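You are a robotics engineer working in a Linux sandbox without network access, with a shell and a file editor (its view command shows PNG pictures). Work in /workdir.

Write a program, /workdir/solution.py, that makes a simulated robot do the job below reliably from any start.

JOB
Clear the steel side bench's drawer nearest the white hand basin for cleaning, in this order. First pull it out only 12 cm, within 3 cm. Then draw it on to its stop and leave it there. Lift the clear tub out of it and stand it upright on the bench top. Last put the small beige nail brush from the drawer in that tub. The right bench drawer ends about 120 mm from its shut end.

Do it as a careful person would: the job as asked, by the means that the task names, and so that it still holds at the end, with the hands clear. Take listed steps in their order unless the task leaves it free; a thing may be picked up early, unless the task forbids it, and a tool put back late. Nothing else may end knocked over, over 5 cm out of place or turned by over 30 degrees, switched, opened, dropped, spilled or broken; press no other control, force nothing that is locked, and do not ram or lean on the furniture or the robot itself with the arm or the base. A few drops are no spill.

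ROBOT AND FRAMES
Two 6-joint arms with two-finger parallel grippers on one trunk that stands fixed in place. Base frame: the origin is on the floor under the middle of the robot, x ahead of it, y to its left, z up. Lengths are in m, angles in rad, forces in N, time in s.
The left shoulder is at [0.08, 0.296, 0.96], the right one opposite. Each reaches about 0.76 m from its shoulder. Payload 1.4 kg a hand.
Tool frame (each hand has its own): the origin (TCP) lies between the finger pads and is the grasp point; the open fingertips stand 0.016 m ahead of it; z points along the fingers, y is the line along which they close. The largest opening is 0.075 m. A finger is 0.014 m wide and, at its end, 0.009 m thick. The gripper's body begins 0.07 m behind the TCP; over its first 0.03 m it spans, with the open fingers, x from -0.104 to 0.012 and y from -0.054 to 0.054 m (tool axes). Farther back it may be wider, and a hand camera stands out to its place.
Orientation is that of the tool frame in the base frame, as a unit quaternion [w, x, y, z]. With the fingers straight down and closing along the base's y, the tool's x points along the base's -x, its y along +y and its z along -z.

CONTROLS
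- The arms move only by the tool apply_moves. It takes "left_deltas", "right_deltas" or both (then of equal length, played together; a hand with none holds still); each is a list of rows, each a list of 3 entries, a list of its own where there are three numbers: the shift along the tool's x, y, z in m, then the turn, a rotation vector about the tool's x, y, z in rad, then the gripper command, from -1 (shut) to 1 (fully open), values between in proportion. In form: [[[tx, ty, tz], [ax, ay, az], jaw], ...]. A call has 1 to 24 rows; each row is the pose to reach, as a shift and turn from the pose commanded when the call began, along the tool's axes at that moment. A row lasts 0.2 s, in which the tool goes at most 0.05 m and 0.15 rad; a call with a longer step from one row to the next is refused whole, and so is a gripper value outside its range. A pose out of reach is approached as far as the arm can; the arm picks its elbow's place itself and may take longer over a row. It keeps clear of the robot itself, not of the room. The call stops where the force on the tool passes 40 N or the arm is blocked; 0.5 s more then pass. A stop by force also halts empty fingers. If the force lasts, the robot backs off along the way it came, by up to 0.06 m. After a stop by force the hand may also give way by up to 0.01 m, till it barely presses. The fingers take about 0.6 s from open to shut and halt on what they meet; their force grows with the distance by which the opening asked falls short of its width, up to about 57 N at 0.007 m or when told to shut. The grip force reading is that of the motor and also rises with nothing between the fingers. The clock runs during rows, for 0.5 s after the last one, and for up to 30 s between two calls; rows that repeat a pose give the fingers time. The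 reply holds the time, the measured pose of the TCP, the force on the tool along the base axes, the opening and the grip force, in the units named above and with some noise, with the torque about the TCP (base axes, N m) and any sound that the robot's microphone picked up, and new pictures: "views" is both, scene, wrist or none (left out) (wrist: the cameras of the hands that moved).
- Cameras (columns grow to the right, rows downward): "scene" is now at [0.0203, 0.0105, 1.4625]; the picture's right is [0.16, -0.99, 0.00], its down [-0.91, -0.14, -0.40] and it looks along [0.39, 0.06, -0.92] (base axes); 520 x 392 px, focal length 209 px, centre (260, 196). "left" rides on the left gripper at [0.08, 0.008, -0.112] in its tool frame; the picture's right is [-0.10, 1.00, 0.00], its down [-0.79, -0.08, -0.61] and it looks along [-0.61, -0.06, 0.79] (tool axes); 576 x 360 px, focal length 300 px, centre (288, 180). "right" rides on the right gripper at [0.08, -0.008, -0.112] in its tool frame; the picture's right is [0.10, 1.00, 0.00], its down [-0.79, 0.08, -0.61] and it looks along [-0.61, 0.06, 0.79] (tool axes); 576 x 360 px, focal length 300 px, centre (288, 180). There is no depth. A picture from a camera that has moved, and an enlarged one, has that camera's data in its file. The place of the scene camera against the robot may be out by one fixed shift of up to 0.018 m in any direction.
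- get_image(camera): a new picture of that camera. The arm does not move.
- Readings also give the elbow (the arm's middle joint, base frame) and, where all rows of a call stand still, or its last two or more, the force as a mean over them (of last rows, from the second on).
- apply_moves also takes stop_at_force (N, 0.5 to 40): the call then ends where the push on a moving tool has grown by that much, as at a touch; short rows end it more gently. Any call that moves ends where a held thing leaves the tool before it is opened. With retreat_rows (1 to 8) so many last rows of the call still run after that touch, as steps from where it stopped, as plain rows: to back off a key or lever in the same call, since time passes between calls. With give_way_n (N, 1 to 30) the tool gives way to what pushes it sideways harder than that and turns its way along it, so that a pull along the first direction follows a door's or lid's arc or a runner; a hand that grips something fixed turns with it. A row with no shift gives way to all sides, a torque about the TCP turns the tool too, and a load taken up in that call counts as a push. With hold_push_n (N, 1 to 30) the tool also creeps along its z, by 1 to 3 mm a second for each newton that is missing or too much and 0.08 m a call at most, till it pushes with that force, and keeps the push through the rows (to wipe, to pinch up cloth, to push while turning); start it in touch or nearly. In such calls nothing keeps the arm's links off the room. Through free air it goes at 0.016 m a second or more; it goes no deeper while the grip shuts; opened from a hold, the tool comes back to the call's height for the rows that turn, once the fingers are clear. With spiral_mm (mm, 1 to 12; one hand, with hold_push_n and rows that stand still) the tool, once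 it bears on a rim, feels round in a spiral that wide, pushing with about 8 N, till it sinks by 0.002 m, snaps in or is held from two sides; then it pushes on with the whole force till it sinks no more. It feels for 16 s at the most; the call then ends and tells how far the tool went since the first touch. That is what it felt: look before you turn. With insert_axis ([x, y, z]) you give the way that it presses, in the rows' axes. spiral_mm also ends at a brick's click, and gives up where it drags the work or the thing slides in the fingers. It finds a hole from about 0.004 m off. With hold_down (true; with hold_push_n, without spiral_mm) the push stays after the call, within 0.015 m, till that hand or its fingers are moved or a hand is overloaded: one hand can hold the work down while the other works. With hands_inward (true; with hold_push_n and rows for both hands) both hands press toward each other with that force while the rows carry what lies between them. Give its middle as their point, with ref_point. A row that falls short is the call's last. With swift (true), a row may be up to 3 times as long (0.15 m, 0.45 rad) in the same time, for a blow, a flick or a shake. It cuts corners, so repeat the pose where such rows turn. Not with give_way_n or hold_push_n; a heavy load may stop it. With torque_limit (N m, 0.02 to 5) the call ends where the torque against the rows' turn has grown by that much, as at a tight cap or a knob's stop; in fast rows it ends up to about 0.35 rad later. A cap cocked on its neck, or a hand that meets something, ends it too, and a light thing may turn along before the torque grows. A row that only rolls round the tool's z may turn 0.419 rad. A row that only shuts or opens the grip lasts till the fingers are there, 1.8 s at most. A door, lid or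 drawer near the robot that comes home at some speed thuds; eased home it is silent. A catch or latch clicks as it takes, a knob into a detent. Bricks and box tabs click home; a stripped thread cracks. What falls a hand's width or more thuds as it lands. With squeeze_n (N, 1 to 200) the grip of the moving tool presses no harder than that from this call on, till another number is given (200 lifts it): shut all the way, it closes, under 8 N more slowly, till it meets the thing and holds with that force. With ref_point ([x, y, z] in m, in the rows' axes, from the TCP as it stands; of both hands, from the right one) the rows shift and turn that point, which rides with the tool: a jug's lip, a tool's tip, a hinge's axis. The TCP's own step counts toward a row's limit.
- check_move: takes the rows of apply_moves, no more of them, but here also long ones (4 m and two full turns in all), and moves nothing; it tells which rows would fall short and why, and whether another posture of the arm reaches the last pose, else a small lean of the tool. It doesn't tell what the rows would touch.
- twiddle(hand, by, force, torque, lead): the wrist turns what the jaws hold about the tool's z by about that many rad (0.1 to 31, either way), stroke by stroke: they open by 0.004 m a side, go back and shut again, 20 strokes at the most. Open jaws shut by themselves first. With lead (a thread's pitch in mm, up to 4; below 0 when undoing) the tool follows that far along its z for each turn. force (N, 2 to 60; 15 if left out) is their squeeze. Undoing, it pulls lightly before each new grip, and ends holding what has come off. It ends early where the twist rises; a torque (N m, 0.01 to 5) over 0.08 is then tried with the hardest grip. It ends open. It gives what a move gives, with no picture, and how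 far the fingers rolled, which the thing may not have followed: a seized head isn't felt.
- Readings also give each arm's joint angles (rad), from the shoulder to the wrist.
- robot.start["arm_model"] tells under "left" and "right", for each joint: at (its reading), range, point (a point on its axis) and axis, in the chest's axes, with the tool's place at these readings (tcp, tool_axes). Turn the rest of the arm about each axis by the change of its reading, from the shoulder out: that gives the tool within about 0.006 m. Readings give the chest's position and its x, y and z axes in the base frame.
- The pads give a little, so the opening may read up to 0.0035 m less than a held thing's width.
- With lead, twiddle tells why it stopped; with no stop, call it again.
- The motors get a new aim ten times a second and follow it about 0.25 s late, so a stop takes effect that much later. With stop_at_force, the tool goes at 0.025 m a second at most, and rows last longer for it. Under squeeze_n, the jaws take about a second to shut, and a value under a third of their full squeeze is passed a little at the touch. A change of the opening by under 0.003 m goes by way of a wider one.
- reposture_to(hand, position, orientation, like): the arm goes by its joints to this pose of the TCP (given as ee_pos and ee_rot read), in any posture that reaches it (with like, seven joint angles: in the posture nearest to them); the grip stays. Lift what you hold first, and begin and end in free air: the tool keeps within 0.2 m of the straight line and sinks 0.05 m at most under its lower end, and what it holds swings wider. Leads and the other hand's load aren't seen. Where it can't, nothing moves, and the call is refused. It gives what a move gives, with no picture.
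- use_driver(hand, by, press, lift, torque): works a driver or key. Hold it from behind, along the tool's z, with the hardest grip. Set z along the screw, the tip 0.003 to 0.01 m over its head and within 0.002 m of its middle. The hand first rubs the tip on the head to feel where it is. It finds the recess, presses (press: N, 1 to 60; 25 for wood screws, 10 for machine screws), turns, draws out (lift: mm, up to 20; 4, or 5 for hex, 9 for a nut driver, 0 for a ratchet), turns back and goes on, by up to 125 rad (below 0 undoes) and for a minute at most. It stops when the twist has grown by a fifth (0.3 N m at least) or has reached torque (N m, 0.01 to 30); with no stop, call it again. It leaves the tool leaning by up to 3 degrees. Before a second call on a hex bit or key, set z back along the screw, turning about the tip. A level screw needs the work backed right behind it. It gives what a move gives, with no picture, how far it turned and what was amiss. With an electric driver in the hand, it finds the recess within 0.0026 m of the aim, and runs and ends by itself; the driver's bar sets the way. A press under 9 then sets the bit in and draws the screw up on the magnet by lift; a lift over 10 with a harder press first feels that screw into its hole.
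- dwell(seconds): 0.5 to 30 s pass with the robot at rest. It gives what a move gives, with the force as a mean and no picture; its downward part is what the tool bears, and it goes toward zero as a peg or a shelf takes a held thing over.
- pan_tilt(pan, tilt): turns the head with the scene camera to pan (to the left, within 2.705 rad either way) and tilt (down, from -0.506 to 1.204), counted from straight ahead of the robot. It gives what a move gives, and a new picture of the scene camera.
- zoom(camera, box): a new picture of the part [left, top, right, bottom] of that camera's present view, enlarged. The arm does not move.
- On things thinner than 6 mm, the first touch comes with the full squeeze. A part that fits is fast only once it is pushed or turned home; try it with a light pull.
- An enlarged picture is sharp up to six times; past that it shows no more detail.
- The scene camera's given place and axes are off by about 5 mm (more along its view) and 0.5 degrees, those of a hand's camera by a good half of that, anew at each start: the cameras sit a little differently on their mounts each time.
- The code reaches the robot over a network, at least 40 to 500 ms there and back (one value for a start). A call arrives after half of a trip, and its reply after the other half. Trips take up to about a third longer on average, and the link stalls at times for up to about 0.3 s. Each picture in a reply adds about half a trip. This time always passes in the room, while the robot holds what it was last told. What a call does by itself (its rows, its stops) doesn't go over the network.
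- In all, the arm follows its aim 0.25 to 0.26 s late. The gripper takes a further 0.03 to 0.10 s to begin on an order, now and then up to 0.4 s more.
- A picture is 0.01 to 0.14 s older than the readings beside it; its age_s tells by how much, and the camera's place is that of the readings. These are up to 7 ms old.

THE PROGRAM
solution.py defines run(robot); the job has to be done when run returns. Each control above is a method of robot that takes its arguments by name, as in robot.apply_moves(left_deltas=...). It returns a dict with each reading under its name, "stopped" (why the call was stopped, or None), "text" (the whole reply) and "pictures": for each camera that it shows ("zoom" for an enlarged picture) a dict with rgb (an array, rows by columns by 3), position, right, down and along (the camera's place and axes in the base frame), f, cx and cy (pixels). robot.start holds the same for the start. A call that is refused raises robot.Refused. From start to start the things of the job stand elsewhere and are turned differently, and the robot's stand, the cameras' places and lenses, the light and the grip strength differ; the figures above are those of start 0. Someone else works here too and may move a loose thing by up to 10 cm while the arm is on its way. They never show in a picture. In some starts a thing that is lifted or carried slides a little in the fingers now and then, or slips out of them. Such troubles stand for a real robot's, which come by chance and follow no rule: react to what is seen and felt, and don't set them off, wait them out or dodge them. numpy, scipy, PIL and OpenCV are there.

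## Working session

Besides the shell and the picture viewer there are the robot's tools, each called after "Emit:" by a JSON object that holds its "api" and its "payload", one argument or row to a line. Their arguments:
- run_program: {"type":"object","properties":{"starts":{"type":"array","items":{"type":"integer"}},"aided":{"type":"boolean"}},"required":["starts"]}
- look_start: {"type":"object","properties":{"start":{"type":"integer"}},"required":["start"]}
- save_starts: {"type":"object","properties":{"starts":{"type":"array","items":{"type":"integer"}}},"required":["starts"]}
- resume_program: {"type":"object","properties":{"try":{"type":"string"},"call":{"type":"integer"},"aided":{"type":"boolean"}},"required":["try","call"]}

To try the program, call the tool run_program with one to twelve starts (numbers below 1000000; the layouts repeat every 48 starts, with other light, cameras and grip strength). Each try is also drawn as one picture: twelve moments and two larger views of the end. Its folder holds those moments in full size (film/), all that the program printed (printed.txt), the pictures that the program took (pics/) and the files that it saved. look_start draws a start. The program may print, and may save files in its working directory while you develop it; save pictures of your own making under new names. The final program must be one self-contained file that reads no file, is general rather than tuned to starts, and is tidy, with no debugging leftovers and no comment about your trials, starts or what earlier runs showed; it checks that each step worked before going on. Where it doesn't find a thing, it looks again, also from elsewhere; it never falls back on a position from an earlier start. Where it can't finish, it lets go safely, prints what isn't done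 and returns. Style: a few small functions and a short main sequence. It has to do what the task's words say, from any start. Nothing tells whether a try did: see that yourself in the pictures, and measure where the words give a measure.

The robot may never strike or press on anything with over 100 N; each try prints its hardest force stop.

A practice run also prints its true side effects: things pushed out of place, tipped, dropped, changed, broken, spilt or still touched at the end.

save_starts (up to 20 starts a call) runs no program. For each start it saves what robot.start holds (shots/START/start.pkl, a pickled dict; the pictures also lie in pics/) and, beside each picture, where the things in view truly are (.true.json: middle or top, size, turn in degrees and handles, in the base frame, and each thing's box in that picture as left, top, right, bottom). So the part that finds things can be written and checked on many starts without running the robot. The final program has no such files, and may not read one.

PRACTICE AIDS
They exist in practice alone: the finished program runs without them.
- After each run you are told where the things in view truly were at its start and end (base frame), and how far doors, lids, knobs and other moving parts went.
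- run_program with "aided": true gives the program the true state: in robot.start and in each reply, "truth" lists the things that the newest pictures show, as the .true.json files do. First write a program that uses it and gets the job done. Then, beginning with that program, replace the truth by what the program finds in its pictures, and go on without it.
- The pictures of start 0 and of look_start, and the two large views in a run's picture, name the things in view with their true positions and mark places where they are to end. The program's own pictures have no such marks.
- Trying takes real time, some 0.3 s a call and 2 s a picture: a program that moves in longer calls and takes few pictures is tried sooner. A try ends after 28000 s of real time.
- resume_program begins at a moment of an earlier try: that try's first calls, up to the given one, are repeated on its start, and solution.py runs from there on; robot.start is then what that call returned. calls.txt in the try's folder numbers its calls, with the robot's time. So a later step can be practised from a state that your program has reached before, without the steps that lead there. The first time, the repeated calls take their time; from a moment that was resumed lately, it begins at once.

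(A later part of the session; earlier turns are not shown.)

Emit:
{"api": "run_program", "payload": {
  "starts": [184,185,186,187,188,189,190,191,192,193,194,195]
}}

```text
start 184: the program ran to its end; ended at 616 s after 194 calls; force stops 0; side effects: none; picture: runs/040_start184/film.png
truly, at the start (base frame, m): right bench drawer middle [0.858, 0.142, 0.714], slid to 0.0 (shut 0.0, open 0.36); steel pan middle [0.567, 0.422, 0.91], turned -45.0 degrees; flour scoop middle [0.395, 0.591, 0.887], turned -43.0 degrees; middle bench drawer middle [0.571, 0.429, 0.714], slid to 0.0 (shut 0.0, open 0.36)
truly, at the end (base frame, m): right bench drawer middle [0.603, -0.112, 0.714], slid to 0.3599 (shut 0.0, open 0.36); clear tub middle [0.691, 0.121, 0.91], turned -79.0 degrees; side bench top [0.615, 0.544, 0.86], turned -135.0 degrees; nail brush middle [0.689, 0.138, 0.881], turned -142.0 degrees; flour scoop middle [0.395, 0.591, 0.887], turned -43.0 degrees; steel pan middle [0.567, 0.422, 0.91], turned -45.0 degrees; middle bench drawer middle [0.571, 0.429, 0.714], slid to 0.0 (shut 0.0, open 0.36)
truly, parts that move: right bench drawer slides from 0 (shut) to 360 (open) mm: 0 at the start, 0 to 360 on the way, 359.9 at the end; middle bench drawer slides from 0 (shut) to 360 (open) mm: 0 at the start, 0 to 0 on the way, 0 at the end
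Done.

start 185: the program ran to its end; ended at 360 s after 120 calls; force stops 0; side effects: none; picture: runs/040_start185/film.png
truly, at the start (base frame, m): right bench drawer middle [0.752, 0.178, 0.714], slid to 0.0 (shut 0.0, open 0.36); steel pan middle [0.461, 0.457, 0.91], turned -45.0 degrees; middle bench drawer middle [0.465, 0.465, 0.714], slid to 0.0 (shut 0.0, open 0.36)
truly, at the end (base frame, m): right bench drawer middle [0.497, -0.077, 0.714], slid to 0.3599 (shut 0.0, open 0.36); clear tub middle [0.625, 0.177, 0.91], turned 69.0 degrees; side bench top [0.509, 0.58, 0.86], turned -135.0 degrees; nail brush middle [0.622, 0.177, 0.881], turned 34.0 degrees; steel pan middle [0.461, 0.457, 0.91], turned -45.0 degrees; flour scoop middle [0.289, 0.626, 0.887], turned -43.0 degrees; middle bench drawer middle [0.465, 0.465, 0.714], slid to 0.0 (shut 0.0, open 0.36)
truly, parts that move: right bench drawer slides from 0 (shut) to 360 (open) mm: 0 at the start, 0 to 360 on the way, 359.9 at the end; middle bench drawer slides from 0 (shut) to 360 (open) mm: 0 at the start, 0 to 0 on the way, 0 at the end; double wall unit light button slides from 0 (shut) to 2 (open) mm: -0 at the start, -0 to -0 on the way, -0 at the end
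Done.

start 186: the program ran to its end; ended at 286 s after 103 calls; force stops 0; side effects: none; picture: runs/040_start186/film.png
truly, at the start (base frame, m): right bench drawer middle [0.787, 0.284, 0.714], slid to 0.0 (shut 0.0, open 0.36); steel pan middle [0.496, 0.563, 0.91], turned -45.0 degrees; middle bench drawer middle [0.5, 0.571, 0.714], slid to 0.0 (shut 0.0, open 0.36); flour scoop middle [0.325, 0.732, 0.887], turned -43.0 degrees
truly, at the end (base frame, m): right bench drawer middle [0.533, 0.029, 0.714], slid to 0.36 (shut 0.0, open 0.36); clear tub middle [0.648, 0.279, 0.91], turned 64.0 degrees; nail brush middle [0.647, 0.253, 0.881], turned 18.0 degrees; steel pan middle [0.496, 0.563, 0.91], turned -45.0 degrees; middle bench drawer middle [0.5, 0.571, 0.714], slid to 0.0 (shut 0.0, open 0.36)
truly, parts that move: right bench drawer slides from 0 (shut) to 360 (open) mm: 0 at the start, 0 to 360 on the way, 360 at the end; middle bench drawer slides from 0 (shut) to 360 (open) mm: 0 at the start, 0 to 0 on the way, 0 at the end
Done.

start 187: the program ran to its end; ended at 473 s after 148 calls; force stops 0; side effects: none; picture: runs/040_start187/film.png
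truly, at the start (base frame, m): right bench drawer middle [0.822, 0.178, 0.714], slid to 0.0 (shut 0.0, open 0.36); steel pan middle [0.532, 0.457, 0.91], turned -45.0 degrees; middle bench drawer middle [0.535, 0.465, 0.714], slid to 0.0 (shut 0.0, open 0.36)
truly, at the end (base frame, m): right bench drawer middle [0.568, -0.077, 0.714], slid to 0.3599 (shut 0.0, open 0.36); clear tub middle [0.7, 0.152, 0.91], turned 31.0 degrees; side bench top [0.58, 0.58, 0.86], turned -135.0 degrees; nail brush middle [0.663, 0.14, 0.882], turned 111.0 degrees; steel pan middle [0.532, 0.457, 0.91], turned -45.0 degrees; flour scoop middle [0.36, 0.626, 0.887], turned -43.0 degrees; middle bench drawer middle [0.535, 0.465, 0.714], slid to 0.0 (shut 0.0, open 0.36)
truly, parts that move: right bench drawer slides from 0 (shut) to 360 (open) mm: 0 at the start, 0 to 360 on the way, 359.9 at the end; middle bench drawer slides from 0 (shut) to 360 (open) mm: 0 at the start, 0 to 0 on the way, 0 at the end
Done.

start 188: the program ran to its end; ended at 479 s after 153 calls; force stops 0; side effects: none; picture: runs/040_start188/film.png
truly, at the start (base frame, m): right bench drawer middle [0.929, 0.001, 0.714], slid to 0.0 (shut 0.0, open 0.36); side bench top [0.686, 0.403, 0.86], turned -135.0 degrees; flour scoop middle [0.466, 0.45, 0.887], turned -43.0 degrees; tray of chicken breast middle [0.304, 0.61, 0.884], turned -47.0 degrees; left bench drawer middle [0.354, 0.575, 0.714], slid to 0.0 (shut 0.0, open 0.36); steel pan middle [0.638, 0.28, 0.91], turned -45.0 degrees; middle bench drawer middle [0.641, 0.288, 0.714], slid to 0.0 (shut 0.0, open 0.36)
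truly, at the end (base frame, m): right bench drawer middle [0.674, -0.254, 0.714], slid to 0.36 (shut 0.0, open 0.36); clear tub middle [0.786, -0.055, 0.91], turned -96.0 degrees; side bench top [0.686, 0.403, 0.86], turned -135.0 degrees; nail brush middle [0.764, -0.09, 0.91], turned 120.0 degrees; flour scoop middle [0.466, 0.45, 0.887], turned -43.0 degrees; left bench drawer middle [0.354, 0.575, 0.714], slid to 0.0 (shut 0.0, open 0.36); steel pan middle [0.638, 0.28, 0.91], turned -45.0 degrees
truly, parts that move: right bench drawer slides from 0 (shut) to 360 (open) mm: 0 at the start, 0 to 360 on the way, 360 at the end; left bench drawer slides from 0 (shut) to 360 (open) mm: 0 at the start, 0 to 0 on the way, 0 at the end; middle bench drawer slides from 0 (shut) to 360 (open) mm: 0 at the start, 0 to 0 on the way, 0 at the end
Trouble while trying to put the brush in the tub: there is no safe way to move the tub
Done.

start 189: the program ran to its end; ended at 298 s after 101 calls; force stops 0; side effects: none; picture: runs/040_start189/film.png
truly, at the start (base frame, m): right bench drawer middle [0.787, 0.142, 0.714], slid to 0.0 (shut 0.0, open 0.36); steel pan middle [0.496, 0.422, 0.91], turned -45.0 degrees; middle bench drawer middle [0.5, 0.429, 0.714], slid to 0.0 (shut 0.0, open 0.36)
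truly, at the end (base frame, m): right bench drawer middle [0.533, -0.112, 0.714], slid to 0.36 (shut 0.0, open 0.36); clear tub middle [0.665, 0.145, 0.91], turned -97.0 degrees; side bench top [0.544, 0.544, 0.86], turned -135.0 degrees; nail brush middle [0.679, 0.152, 0.881], turned -129.0 degrees; steel pan middle [0.496, 0.422, 0.91], turned -45.0 degrees; flour scoop middle [0.325, 0.591, 0.887], turned -43.0 degrees; middle bench drawer middle [0.5, 0.429, 0.714], slid to 0.0 (shut 0.0, open 0.36)
truly, parts that move: right bench drawer slides from 0 (shut) to 360 (open) mm: 0 at the start, 0 to 360 on the way, 360 at the end; middle bench drawer slides from 0 (shut) to 360 (open) mm: 0 at the start, 0 to 0 on the way, 0 at the end; double wall unit light button slides from 0 (shut) to 2 (open) mm: -0 at the start, -0 to -0 on the way, -0 at the end
Done.

start 190: the program ran to its end; ended at 259 s after 100 calls; force stops 0; side effects: none; picture: runs/040_start190/film.png
truly, at the start (base frame, m): right bench drawer middle [0.787, 0.142, 0.714], slid to 0.0 (shut 0.0, open 0.36); steel pan middle [0.496, 0.422, 0.91], turned -45.0 degrees; middle bench drawer middle [0.5, 0.429, 0.714], slid to 0.0 (shut 0.0, open 0.36)
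truly, at the end (base frame, m): right bench drawer middle [0.533, -0.112, 0.714], slid to 0.36 (shut 0.0, open 0.36); clear tub middle [0.634, 0.135, 0.91], turned 54.0 degrees; side bench top [0.544, 0.544, 0.86], turned -135.0 degrees; nail brush middle [0.628, 0.134, 0.881], turned 7.0 degrees; steel pan middle [0.496, 0.422, 0.91], turned -45.0 degrees; flour scoop middle [0.325, 0.591, 0.887], turned -43.0 degrees; middle bench drawer middle [0.5, 0.429, 0.714], slid to 0.0 (shut 0.0, open 0.36); tray of chicken breast middle [0.162, 0.752, 0.884], turned -47.0 degrees
truly, parts that move: right bench drawer slides from 0 (shut) to 360 (open) mm: 0 at the start, 0 to 360 on the way, 360 at the end; middle bench drawer slides from 0 (shut) to 360 (open) mm: 0 at the start, 0 to 0 on the way, 0 at the end
Done.

start 191: the program ran to its end; ended at 574 s after 176 calls; force stops 0; side effects: none; picture: runs/040_start191/film.png
truly, at the start (base frame, m): right bench drawer middle [0.822, 0.178, 0.714], slid to 0.0 (shut 0.0, open 0.36); steel pan middle [0.532, 0.457, 0.91], turned -45.0 degrees; middle bench drawer middle [0.535, 0.465, 0.714], slid to 0.0 (shut 0.0, open 0.36)
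truly, at the end (base frame, m): right bench drawer middle [0.577, -0.068, 0.714], slid to 0.3467 (shut 0.0, open 0.36); clear tub middle [0.693, 0.186, 0.91], turned -13.0 degrees; side bench top [0.58, 0.58, 0.86], turned -135.0 degrees; nail brush middle [0.71, 0.207, 0.881], turned -172.0 degrees; steel pan middle [0.532, 0.457, 0.91], turned -45.0 degrees; flour scoop middle [0.36, 0.626, 0.887], turned -43.0 degrees; middle bench drawer middle [0.535, 0.465, 0.714], slid to 0.0 (shut 0.0, open 0.36); tray of chicken breast middle [0.198, 0.787, 0.884], turned -47.0 degrees
truly, parts that move: right bench drawer slides from 0 (shut) to 360 (open) mm: 0 at the start, 0 to 360 on the way, 346.7 at the end; middle bench drawer slides from 0 (shut) to 360 (open) mm: 0 at the start, 0 to 0 on the way, 0 at the end
Trouble while trying to stand the tub on the bench top: the hand met something on its way
Trouble while trying to stand the tub on the bench top: the hand met something on its way
Done.

start 192: the program ran to its end; ended at 363 s after 126 calls; force stops 0; side effects: none; picture: runs/040_start192/film.png
truly, at the start (base frame, m): right bench drawer middle [0.787, 0.142, 0.714], slid to 0.0 (shut 0.0, open 0.36); steel pan middle [0.496, 0.422, 0.91], turned -45.0 degrees; middle bench drawer middle [0.5, 0.429, 0.714], slid to 0.0 (shut 0.0, open 0.36)
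truly, at the end (base frame, m): right bench drawer middle [0.533, -0.112, 0.714], slid to 0.36 (shut 0.0, open 0.36); clear tub middle [0.657, 0.142, 0.91], turned 107.0 degrees; side bench top [0.544, 0.544, 0.86], turned -135.0 degrees; nail brush middle [0.659, 0.114, 0.882], turned -170.0 degrees; flour scoop middle [0.325, 0.591, 0.887], turned -43.0 degrees; steel pan middle [0.496, 0.422, 0.91], turned -45.0 degrees; middle bench drawer middle [0.5, 0.429, 0.714], slid to 0.0 (shut 0.0, open 0.36)
truly, parts that move: right bench drawer slides from 0 (shut) to 360 (open) mm: 0 at the start, 0 to 360 on the way, 360 at the end; middle bench drawer slides from 0 (shut) to 360 (open) mm: 0 at the start, 0 to 0 on the way, 0 at the end
Done.

start 193: the program ran to its end; ended at 305 s after 99 calls; force stops 0; side effects: none; picture: runs/040_start193/film.png
truly, at the start (base frame, m): right bench drawer middle [0.822, 0.178, 0.714], slid to 0.0 (shut 0.0, open 0.36); steel pan middle [0.532, 0.457, 0.91], turned -45.0 degrees; middle bench drawer middle [0.535, 0.465, 0.714], slid to 0.0 (shut 0.0, open 0.36)
truly, at the end (base frame, m): right bench drawer middle [0.568, -0.077, 0.714], slid to 0.36 (shut 0.0, open 0.36); clear tub middle [0.638, 0.168, 0.91], turned -65.0 degrees; side bench top [0.58, 0.58, 0.86], turned -135.0 degrees; nail brush middle [0.654, 0.16, 0.881], turned 22.0 degrees; flour scoop middle [0.36, 0.626, 0.887], turned -43.0 degrees; steel pan middle [0.532, 0.457, 0.91], turned -45.0 degrees; tray of chicken breast middle [0.198, 0.787, 0.884], turned -47.0 degrees; middle bench drawer middle [0.535, 0.465, 0.714], slid to 0.0 (shut 0.0, open 0.36)
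truly, parts that move: right bench drawer slides from 0 (shut) to 360 (open) mm: 0 at the start, 0 to 360 on the way, 360 at the end; middle bench drawer slides from 0 (shut) to 360 (open) mm: 0 at the start, 0 to 0 on the way, 0 at the end
Done.

start 194: the program ran to its end; ended at 285 s after 100 calls; force stops 0; side effects: none; picture: runs/040_start194/film.png
truly, at the start (base frame, m): right bench drawer middle [0.787, 0.213, 0.714], slid to 0.0 (shut 0.0, open 0.36); steel pan middle [0.496, 0.492, 0.91], turned -45.0 degrees; middle bench drawer middle [0.5, 0.5, 0.714], slid to 0.0 (shut 0.0, open 0.36)
truly, at the end (base frame, m): right bench drawer middle [0.533, -0.042, 0.714], slid to 0.36 (shut 0.0, open 0.36); clear tub middle [0.617, 0.207, 0.91], turned 99.0 degrees; side bench top [0.544, 0.615, 0.86], turned -135.0 degrees; nail brush middle [0.624, 0.179, 0.881], turned -159.0 degrees; steel pan middle [0.496, 0.492, 0.91], turned -45.0 degrees; flour scoop middle [0.325, 0.662, 0.887], turned -43.0 degrees; middle bench drawer middle [0.5, 0.5, 0.714], slid to 0.0 (shut 0.0, open 0.36)
truly, parts that move: right bench drawer slides from 0 (shut) to 360 (open) mm: 0 at the start, 0 to 360 on the way, 360 at the end; middle bench drawer slides from 0 (shut) to 360 (open) mm: 0 at the start, 0 to 0 on the way, 0 at the end
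Done.

start 195: the program ran to its end; ended at 280 s after 96 calls; force stops 0; side effects: none; picture: runs/040_start195/film.png
truly, at the start (base frame, m): right bench drawer middle [0.787, 0.213, 0.714], slid to 0.0 (shut 0.0, open 0.36); steel pan middle [0.496, 0.492, 0.91], turned -45.0 degrees; middle bench drawer middle [0.5, 0.5, 0.714], slid to 0.0 (shut 0.0, open 0.36)
truly, at the end (base frame, m): right bench drawer middle [0.533, -0.042, 0.714], slid to 0.36 (shut 0.0, open 0.36); clear tub middle [0.666, 0.193, 0.91], turned 177.0 degrees; side bench top [0.544, 0.615, 0.86], turned -135.0 degrees; nail brush middle [0.674, 0.221, 0.881], turned 178.0 degrees; steel pan middle [0.496, 0.492, 0.91], turned -45.0 degrees; flour scoop middle [0.325, 0.662, 0.887], turned -43.0 degrees; middle bench drawer middle [0.5, 0.5, 0.714], slid to 0.0 (shut 0.0, open 0.36)
truly, parts that move: right bench drawer slides from 0 (shut) to 360 (open) mm: 0 at the start, 0 to 360 on the way, 360 at the end; middle bench drawer slides from 0 (shut) to 360 (open) mm: 0 at the start, 0 to 0 on the way, 0 at the end
Done.
```

```bash
cd /workdir; md5sum solution.py dev/final_c.py; ls runs | tail -20; cat src/f_steps.py
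```

```text
c6fd3aac37fba98f4efbc0508bfbdc11  solution.py
c6fd3aac37fba98f4efbc0508bfbdc11  dev/final_c.py
039_start163
039_start181
039_start183
039_start24
039_start32
039_start38
039_start43
039_start9
040_start184
040_start185
040_start186
040_start187
040_start188
040_start189
040_start190
040_start191
040_start192
040_start193
040_start194
040_start195


# ---------------------------------------------------------------- the job

Thing = namedtuple("Thing", "name finder symmetry")
THE_TUB, THE_BRUSH = Thing("the tub", tub_in, np.pi / 2), Thing("the brush", brush_in, np.pi)
THE_TILTED_TUB = Thing("the tilted tub", lambda view, floor: (0.0, None), 0.0)  # One picture is too little to place it.
SEEN, GLIMPSED, ATTEMPTS = 0.33, 0.28, 10


def floor_under(pose):
    return FLOOR if pose.place[2] < WALL else TOP


class Worker:
    """The robot at the bench, with what it knows of the room."""

    MIDDLES = {FLOOR: np.array([0, -0.14, 0.74]), TOP: np.array([-0.1, 0.2, 0.88])}

    def __init__(self, robot):
        self.robot, self.head, self.mishaps = robot, Head(robot), 0
        self.room = Room(self.head.find_bench())
        self.arms = [Arm(robot, side, self.room) for side in ("left", "right")]

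    def rest(self, but=None):
        for arm in self.arms:
            if arm is not but:
                arm.rest()

    def let_go(self):
        for arm in self.arms:
            for _ in range(3 if arm.busy else 0):
                with suppress(Failed, self.robot.Refused):
                    arm.let_go()
                    break

    def overview(self, floor):
        return self.head.look(self.room, self.arms, self.MIDDLES[floor], 0.36 if floor < WALL else 0.5)

    def survey(self, arm, point):
        self.rest(but=arm)
        arm.opening = WIDEST
        arm.travel(plan_survey(arm, point))
        return arm.look()

    def find(self, thing):
        """The thing's pose in the drawer or on the bench top, seen by the head or else from a hand, or None."""
        self.rest()
        for arm in (None, *self.arms):
            found = [thing.finder(self.survey(arm, middle) if arm else self.overview(floor), floor)
                     for floor, middle in self.MIDDLES.items()]
            score, pose = max(found, key=lambda entry: entry[0])
            if score > SEEN:
                return pose
        return None

    def find_tilted_tub(self):
        views = [self.survey(arm, self.MIDDLES[FLOOR]) for arm in self.arms]
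        self.rest()
        score, tub = tilted_tub_in(views + [self.overview(FLOOR)])
        require(score > GLIMPSED, "the tub was not found")
        return tub

    def check_unmoved(self, thing, pose, arm):
        """Makes sure that neither the hand's camera nor the head now sees the thing elsewhere."""
        floor = floor_under(pose)
        score, new = max(thing.finder(arm.look(), floor), thing.finder(self.overview(floor), floor), key=lambda entry: entry[0])
        require(score < SEEN or followed(thing, pose, new)[1] < 0.025, f"{thing.name} was moved")

    def approach(self, thing, pose, plan):
        """Has a close look at a thing and puts the open fingers round it. Returns its pose and the plan."""
        for _ in range(3):
            arm, grasp, opening, *way = plan(pose)
            score, new = thing.finder(self.survey(arm, pose.place + 0.04 * UP), floor_under(pose))
            pose, moved = followed(thing, pose, new) if score > SEEN else (pose, 0.0)
            if moved < 0.01:
                break
        require(moved < 0.02, f"{thing.name} did not stay in its place")
        arm.opening = opening
        arm.travel(hover(pose @ grasp))
        self.check_unmoved(thing, pose, arm)
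        arm.move(hover(pose @ grasp), within=0.004)
        arm.move(pose @ grasp, within=0.004)
        return pose, arm, *way


def followed(thing, old, new):
    """The new pose, turned as little from the old one as the thing's symmetry allows, and how far apart they are."""
    shift, twist = old.offset(new)
    yaw = wrap(twist[2], thing.symmetry)
    return old.moved(shift, yaw * UP), norm(shift) + 0.06 * abs(yaw)


def pull_drawer(worker, goal):
    """True if the drawer stands at this travel; otherwise pulls it there."""
    room = worker.room
    worker.rest()
    if room.out > 0:
        shown, out = drawer_in(worker.overview(FLOOR))
        if shown > 25:
            room.out = min(out, TRAVEL)
    if abs(room.out - goal) < (0.008 if goal == TRAVEL else 0.02):
        return True
    arm, grasp = plan_pull(worker.arms, room.out, goal)
    handle = grasp + -room.out * V
    arm.opening = HANDLE_OPENING
    arm.travel(handle.back(0.1))
    arm.look()
    arm.move(handle.back(0.05))
    arm.look()
    arm.move(handle.back(0.04), within=0.003)
    arm.move(handle)
    arm.take(0.005, 0.017, "the handle")
    shut = arm.pose + room.out * V
    room.out = goal
    arm.move(shut + -goal * V, within=None if goal == TRAVEL else 0.005)
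    for _ in range(12 if goal == TRAVEL else 0):
        before = arm.pose
        arm.move(before + -0.007 * V)
        if (before.place - arm.pose.place) @ V < 0.003:
            break
    require(arm.width > 0.005, "the handle slipped from the fingers")
    arm.release(HANDLE_OPENING)
    arm.move(arm.pose.back(0.035))
    return False


def right_tub(worker, tub, brush):
    """Takes the tub that lies on its side in the drawer by its flange, and tips it back onto its foot."""
    tub, arm, down = worker.approach(THE_TILTED_TUB, tub, lambda pose: plan_righting(worker.arms, pose, brush))
    arm.move(arm.pose + -0.016 * UP)
    arm.take(0.001, 0.012, "the tub's flange")
    held = tub.inverse() @ arm.pose
    arm.lift(sag=0.03)
    arm.move(tub @ held + 0.045 * UP)
    arm.move(down @ held + 0.045 * UP, within=0.01)
    arm.settle(down @ held)
    arm.release(WIDEST)
    arm.move(hover(arm.pose))


def carry_tub(worker, thing, tub, brush):
    """Takes the tub by a wall and stands it on the bench top, or a stage toward it."""
    tub, arm, goal, tip = worker.approach(thing, tub, lambda pose: plan_tub(worker.arms, pose, brush))
    arm.take(0.001, 0.025, "the tub")
    held = tub.inverse() @ arm.pose
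    free, high, over, down = (pose @ held for pose in tub_way(tub, held, goal, tip))
    arm.lift(sag=0.03)
    arm.move(free)
    arm.move(high, 0.02, within=0.015)
    arm.move(over, 0.02, within=0.01)
    arm.settle(down)
    arm.release(TUB_OPENING)
    worker.room.tub = goal
    arm.move(hover(arm.pose))


def stand_tub(worker):
    """True if the tub stands on the bench top; otherwise works toward that."""
    room, brush = worker.room, None
    upright = worker.find(THE_TUB)
    room.tub = tub = upright or worker.find_tilted_tub()
    if floor_under(tub) == TOP and tub.place[1] > EDGE + (0.03 if worker.mishaps else 0.05):
        return True
    if floor_under(tub) == FLOOR:
        brush = worker.find(THE_BRUSH)
        worker.rest()
        room.clutter = Clutter(worker.overview(TOP))
    if tub.axes[2, 2] < 0.5:
        right_tub(worker, tub, brush)
    else:
        carry_tub(worker, THE_TUB if upright else THE_TILTED_TUB, tub, brush)
    return False


def carry_brush(worker, arm, brush, tub):
    """Takes the brush that lies between the fingers and lets it go low inside the tub."""
    arm.take(0.025, 0.045, "the brush")
    arm.load = brush_balls(brush.inverse() @ arm.pose)
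    inside = safe(plan_release(arm, arm.load, tub), "put the brush in the tub")[1]
    low, high = tub @ inside, tub @ over_rim(inside, arm.load)
    arm.lift(sag=0.006)
    arm.move(hover(arm.pose))
    arm.move(raised(arm.pose), 0.02)
    arm.travel(high)
    worker.check_unmoved(THE_TUB, tub, arm)
    arm.move(high, within=0.004)
    arm.move(low)
    require(norm(arm.pose.place - low.place) < 0.035, "the hand did not get down into the tub")
    arm.release(RELEASE_OPENING)
    arm.move(high)


def put_brush(worker):
    """True if the brush lies in the tub on the bench top; otherwise puts it there."""
    if not stand_tub(worker):
        return False
    tub, brush = worker.room.tub, worker.find(THE_BRUSH)
    require(brush, "the brush was not found")
    if floor_under(brush) == TOP and beyond_flange((tub.inverse() @ brush).place) < 0.005:
        return True
    limit = 3 / (1 + worker.mishaps)
    brush, arm, drag = worker.approach(THE_BRUSH, brush, lambda pose: plan_brush(worker.arms, pose, tub, limit))
    if drag is None:
        carry_brush(worker, arm, brush, tub)
    else:
        arm.move(arm.pose + -0.022 * UP)
        arm.move(arm.pose + drag)
        arm.release(DRAG_OPENING)
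        arm.move(hover(arm.pose))
    return False


def until_done(worker, what, step, *arguments):
    """Repeats a step until it sees its work done, letting go safely after each mishap."""
    for _ in range(ATTEMPTS):
        try:
            if step(worker, *arguments):
                return
        except (Failed, worker.robot.Refused) as mishap:
            print(f"Trouble while trying to {what}: {mishap}")
            worker.mishaps += 1
            worker.let_go()
    with suppress(Failed, worker.robot.Refused):
        worker.rest()
    raise Failed(f"could not {what}, nor do what comes after")


def run(robot):
    try:
        worker = Worker(robot)
        until_done(worker, "pull the drawer out 12 cm", pull_drawer, FIRST_PULL)
        until_done(worker, "draw the drawer to its stop", pull_drawer, TRAVEL)
        until_done(worker, "stand the tub on the bench top", stand_tub)
        until_done(worker, "put the brush in the tub", put_brush)
        until_done(worker, "leave the drawer at its stop", pull_drawer, TRAVEL)
        print("Done.")
    except (Failed, robot.Refused) as reason:
        print("Not done:", reason)
```

```bash
cd /workdir; ls runs/040_start191 runs/040_start191/pics; cat runs/040_start191/printed.txt; cat runs/040_start191/calls.txt | head -150
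```

```text
runs/040_start191:
calls.txt
film
film.png
pics
printed.txt
solution.py

runs/040_start191/pics:
000_left.json
000_left.png
000_right.json
000_right.png
000_scene.json
000_scene.png
001_scene.json
001_scene.png
002_zoom.json
002_zoom.png
012_right.json
012_right.png
014_right.json
014_right.png
030_zoom.json
030_zoom.png
031_zoom.json
031_zoom.png
034_right.json
034_right.png
036_right.json
036_right.png
054_zoom.json
054_zoom.png
055_zoom.json
055_zoom.png
056_zoom.json
056_zoom.png
057_zoom.json
057_zoom.png
059_zoom.json
059_zoom.png
060_zoom.json
060_zoom.png
064_right.json
064_right.png
066_right.json
066_right.png
067_zoom.json
067_zoom.png
094_zoom.json
094_zoom.png
095_zoom.json
095_zoom.png
096_zoom.json
096_zoom.png
097_zoom.json
097_zoom.png
098_zoom.json
098_zoom.png
102_right.json
102_right.png
104_right.json
104_right.png
105_zoom.json
105_zoom.png
115_zoom.json
115_zoom.png
116_zoom.json
116_zoom.png
117_zoom.json
117_zoom.png
118_zoom.json
118_zoom.png
119_zoom.json
119_zoom.png
122_right.json
122_right.png
125_right.json
125_right.png
127_right.json
127_right.png
128_zoom.json
128_zoom.png
144_zoom.json
144_zoom.png
145_zoom.json
145_zoom.png
146_zoom.json
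146_zoom.png
147_zoom.json
147_zoom.png
148_zoom.json
148_zoom.png
151_left.json
151_left.png
153_left.json
153_left.png
154_zoom.json
154_zoom.png
172_zoom.json
172_zoom.png
173_zoom.json
173_zoom.png
174_zoom.json
174_zoom.png
175_zoom.json
175_zoom.png
176_zoom.json
176_zoom.png
177_zoom.json
177_zoom.png
180_left.json
180_left.png
182_left.json
182_left.png
183_zoom.json
183_zoom.png
196_left.json
196_left.png
197_zoom.json
197_zoom.png
206_zoom.json
206_zoom.png
207_zoom.json
207_zoom.png
208_zoom.json
208_zoom.png
209_zoom.json
209_zoom.png
210_zoom.json
210_zoom.png
Trouble while trying to stand the tub on the bench top: the hand met something on its way
Trouble while trying to stand the tub on the bench top: the hand met something on its way
Done.
1 3.7 s pan_tilt
2 4.0 s zoom
3 11.6 s apply_moves
4 14.8 s apply_moves
5 15.7 s reposture_to
6 20.0 s apply_moves
7 20.9 s reposture_to
8 27.7 s apply_moves
9 27.8 s get_image
10 30.6 s apply_moves
11 30.8 s get_image
12 32.2 s apply_moves
13 33.9 s apply_moves
14 35.8 s apply_moves
15 39.5 s apply_moves
16 40.6 s apply_moves
17 41.7 s apply_moves
18 43.6 s apply_moves
19 45.3 s apply_moves
20 52.3 s apply_moves
21 53.3 s apply_moves
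22 54.2 s reposture_to
23 54.4 s zoom
24 55.0 s zoom
25 62.1 s apply_moves
26 62.3 s get_image
27 64.7 s apply_moves
28 64.9 s get_image
29 66.2 s apply_moves
30 68.2 s apply_moves
31 70.1 s apply_moves
32 75.8 s apply_moves
33 77.9 s apply_moves
34 78.8 s apply_moves
35 79.7 s apply_moves
36 80.6 s apply_moves
37 81.9 s apply_moves
38 83.8 s apply_moves
39 85.5 s apply_moves
40 91.5 s apply_moves
41 92.4 s reposture_to
42 92.6 s zoom
43 93.3 s zoom
44 95.5 s zoom
45 98.2 s zoom
46 100.7 s zoom
47 105.2 s zoom
48 138.8 s apply_moves
49 139.1 s get_image
50 144.2 s apply_moves
51 144.4 s get_image
52 146.5 s zoom
53 149.6 s apply_moves
54 153.1 s apply_moves
55 154.0 s apply_moves
56 155.9 s apply_moves
57 157.8 s apply_moves
58 159.3 s apply_moves
59 160.2 s apply_moves
60 161.7 s apply_moves
61 162.7 s apply_moves
62 164.2 s apply_moves
63 165.1 s apply_moves
64 166.0 s apply_moves
65 167.1 s apply_moves
66 168.6 s apply_moves
67 169.5 s apply_moves
68 171.4 s apply_moves
69 172.9 s apply_moves
70 175.4 s apply_moves
71 178.9 s apply_moves
72 184.6 s apply_moves
73 185.5 s reposture_to
74 185.7 s zoom
75 188.1 s zoom
76 191.0 s zoom
77 193.7 s zoom
78 198.9 s zoom
79 232.5 s apply_moves
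80 232.7 s get_image
81 238.1 s apply_moves
82 238.3 s get_image
83 240.3 s zoom
84 243.5 s apply_moves
85 247.0 s apply_moves
86 249.3 s apply_moves
87 251.0 s apply_moves
88 254.5 s apply_moves
89 259.9 s apply_moves
90 260.8 s reposture_to
91 261.1 s zoom
92 263.1 s zoom
93 265.6 s zoom
94 268.4 s zoom
95 273.2 s zoom
96 306.8 s apply_moves
97 307.0 s get_image
98 338.2 s apply_moves
99 338.4 s get_image
100 344.0 s apply_moves
101 344.2 s get_image
102 346.1 s zoom
103 349.0 s apply_moves
104 352.5 s apply_moves
105 354.4 s apply_moves
106 356.3 s apply_moves
107 357.8 s apply_moves
108 358.7 s apply_moves
109 360.6 s apply_moves
110 362.3 s apply_moves
111 363.2 s apply_moves
112 365.6 s apply_moves
113 369.1 s apply_moves
114 375.3 s apply_moves
115 376.2 s reposture_to
116 376.4 s zoom
117 378.3 s zoom
118 380.7 s zoom
119 382.8 s zoom
120 386.1 s zoom
121 421.3 s apply_moves
122 421.5 s get_image
123 428.0 s apply_moves
124 428.2 s get_image
125 430.1 s zoom
126 432.7 s apply_moves
127 436.0 s apply_moves
128 438.1 s apply_moves
129 440.0 s apply_moves
130 441.3 s apply_moves
131 445.2 s apply_moves
132 450.7 s apply_moves
133 451.7 s apply_moves
134 452.6 s apply_moves
135 455.7 s apply_moves
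136 456.6 s apply_moves
137 459.3 s apply_moves
138 462.4 s apply_moves
139 468.5 s apply_moves
140 469.4 s reposture_to
141 469.6 s zoom
142 471.4 s zoom
143 473.7 s zoom
144 475.3 s zoom
145 477.4 s zoom
146 479.6 s zoom
147 498.2 s apply_moves
148 498.4 s get_image
149 506.9 s apply_moves
150 507.1 s get_image
```

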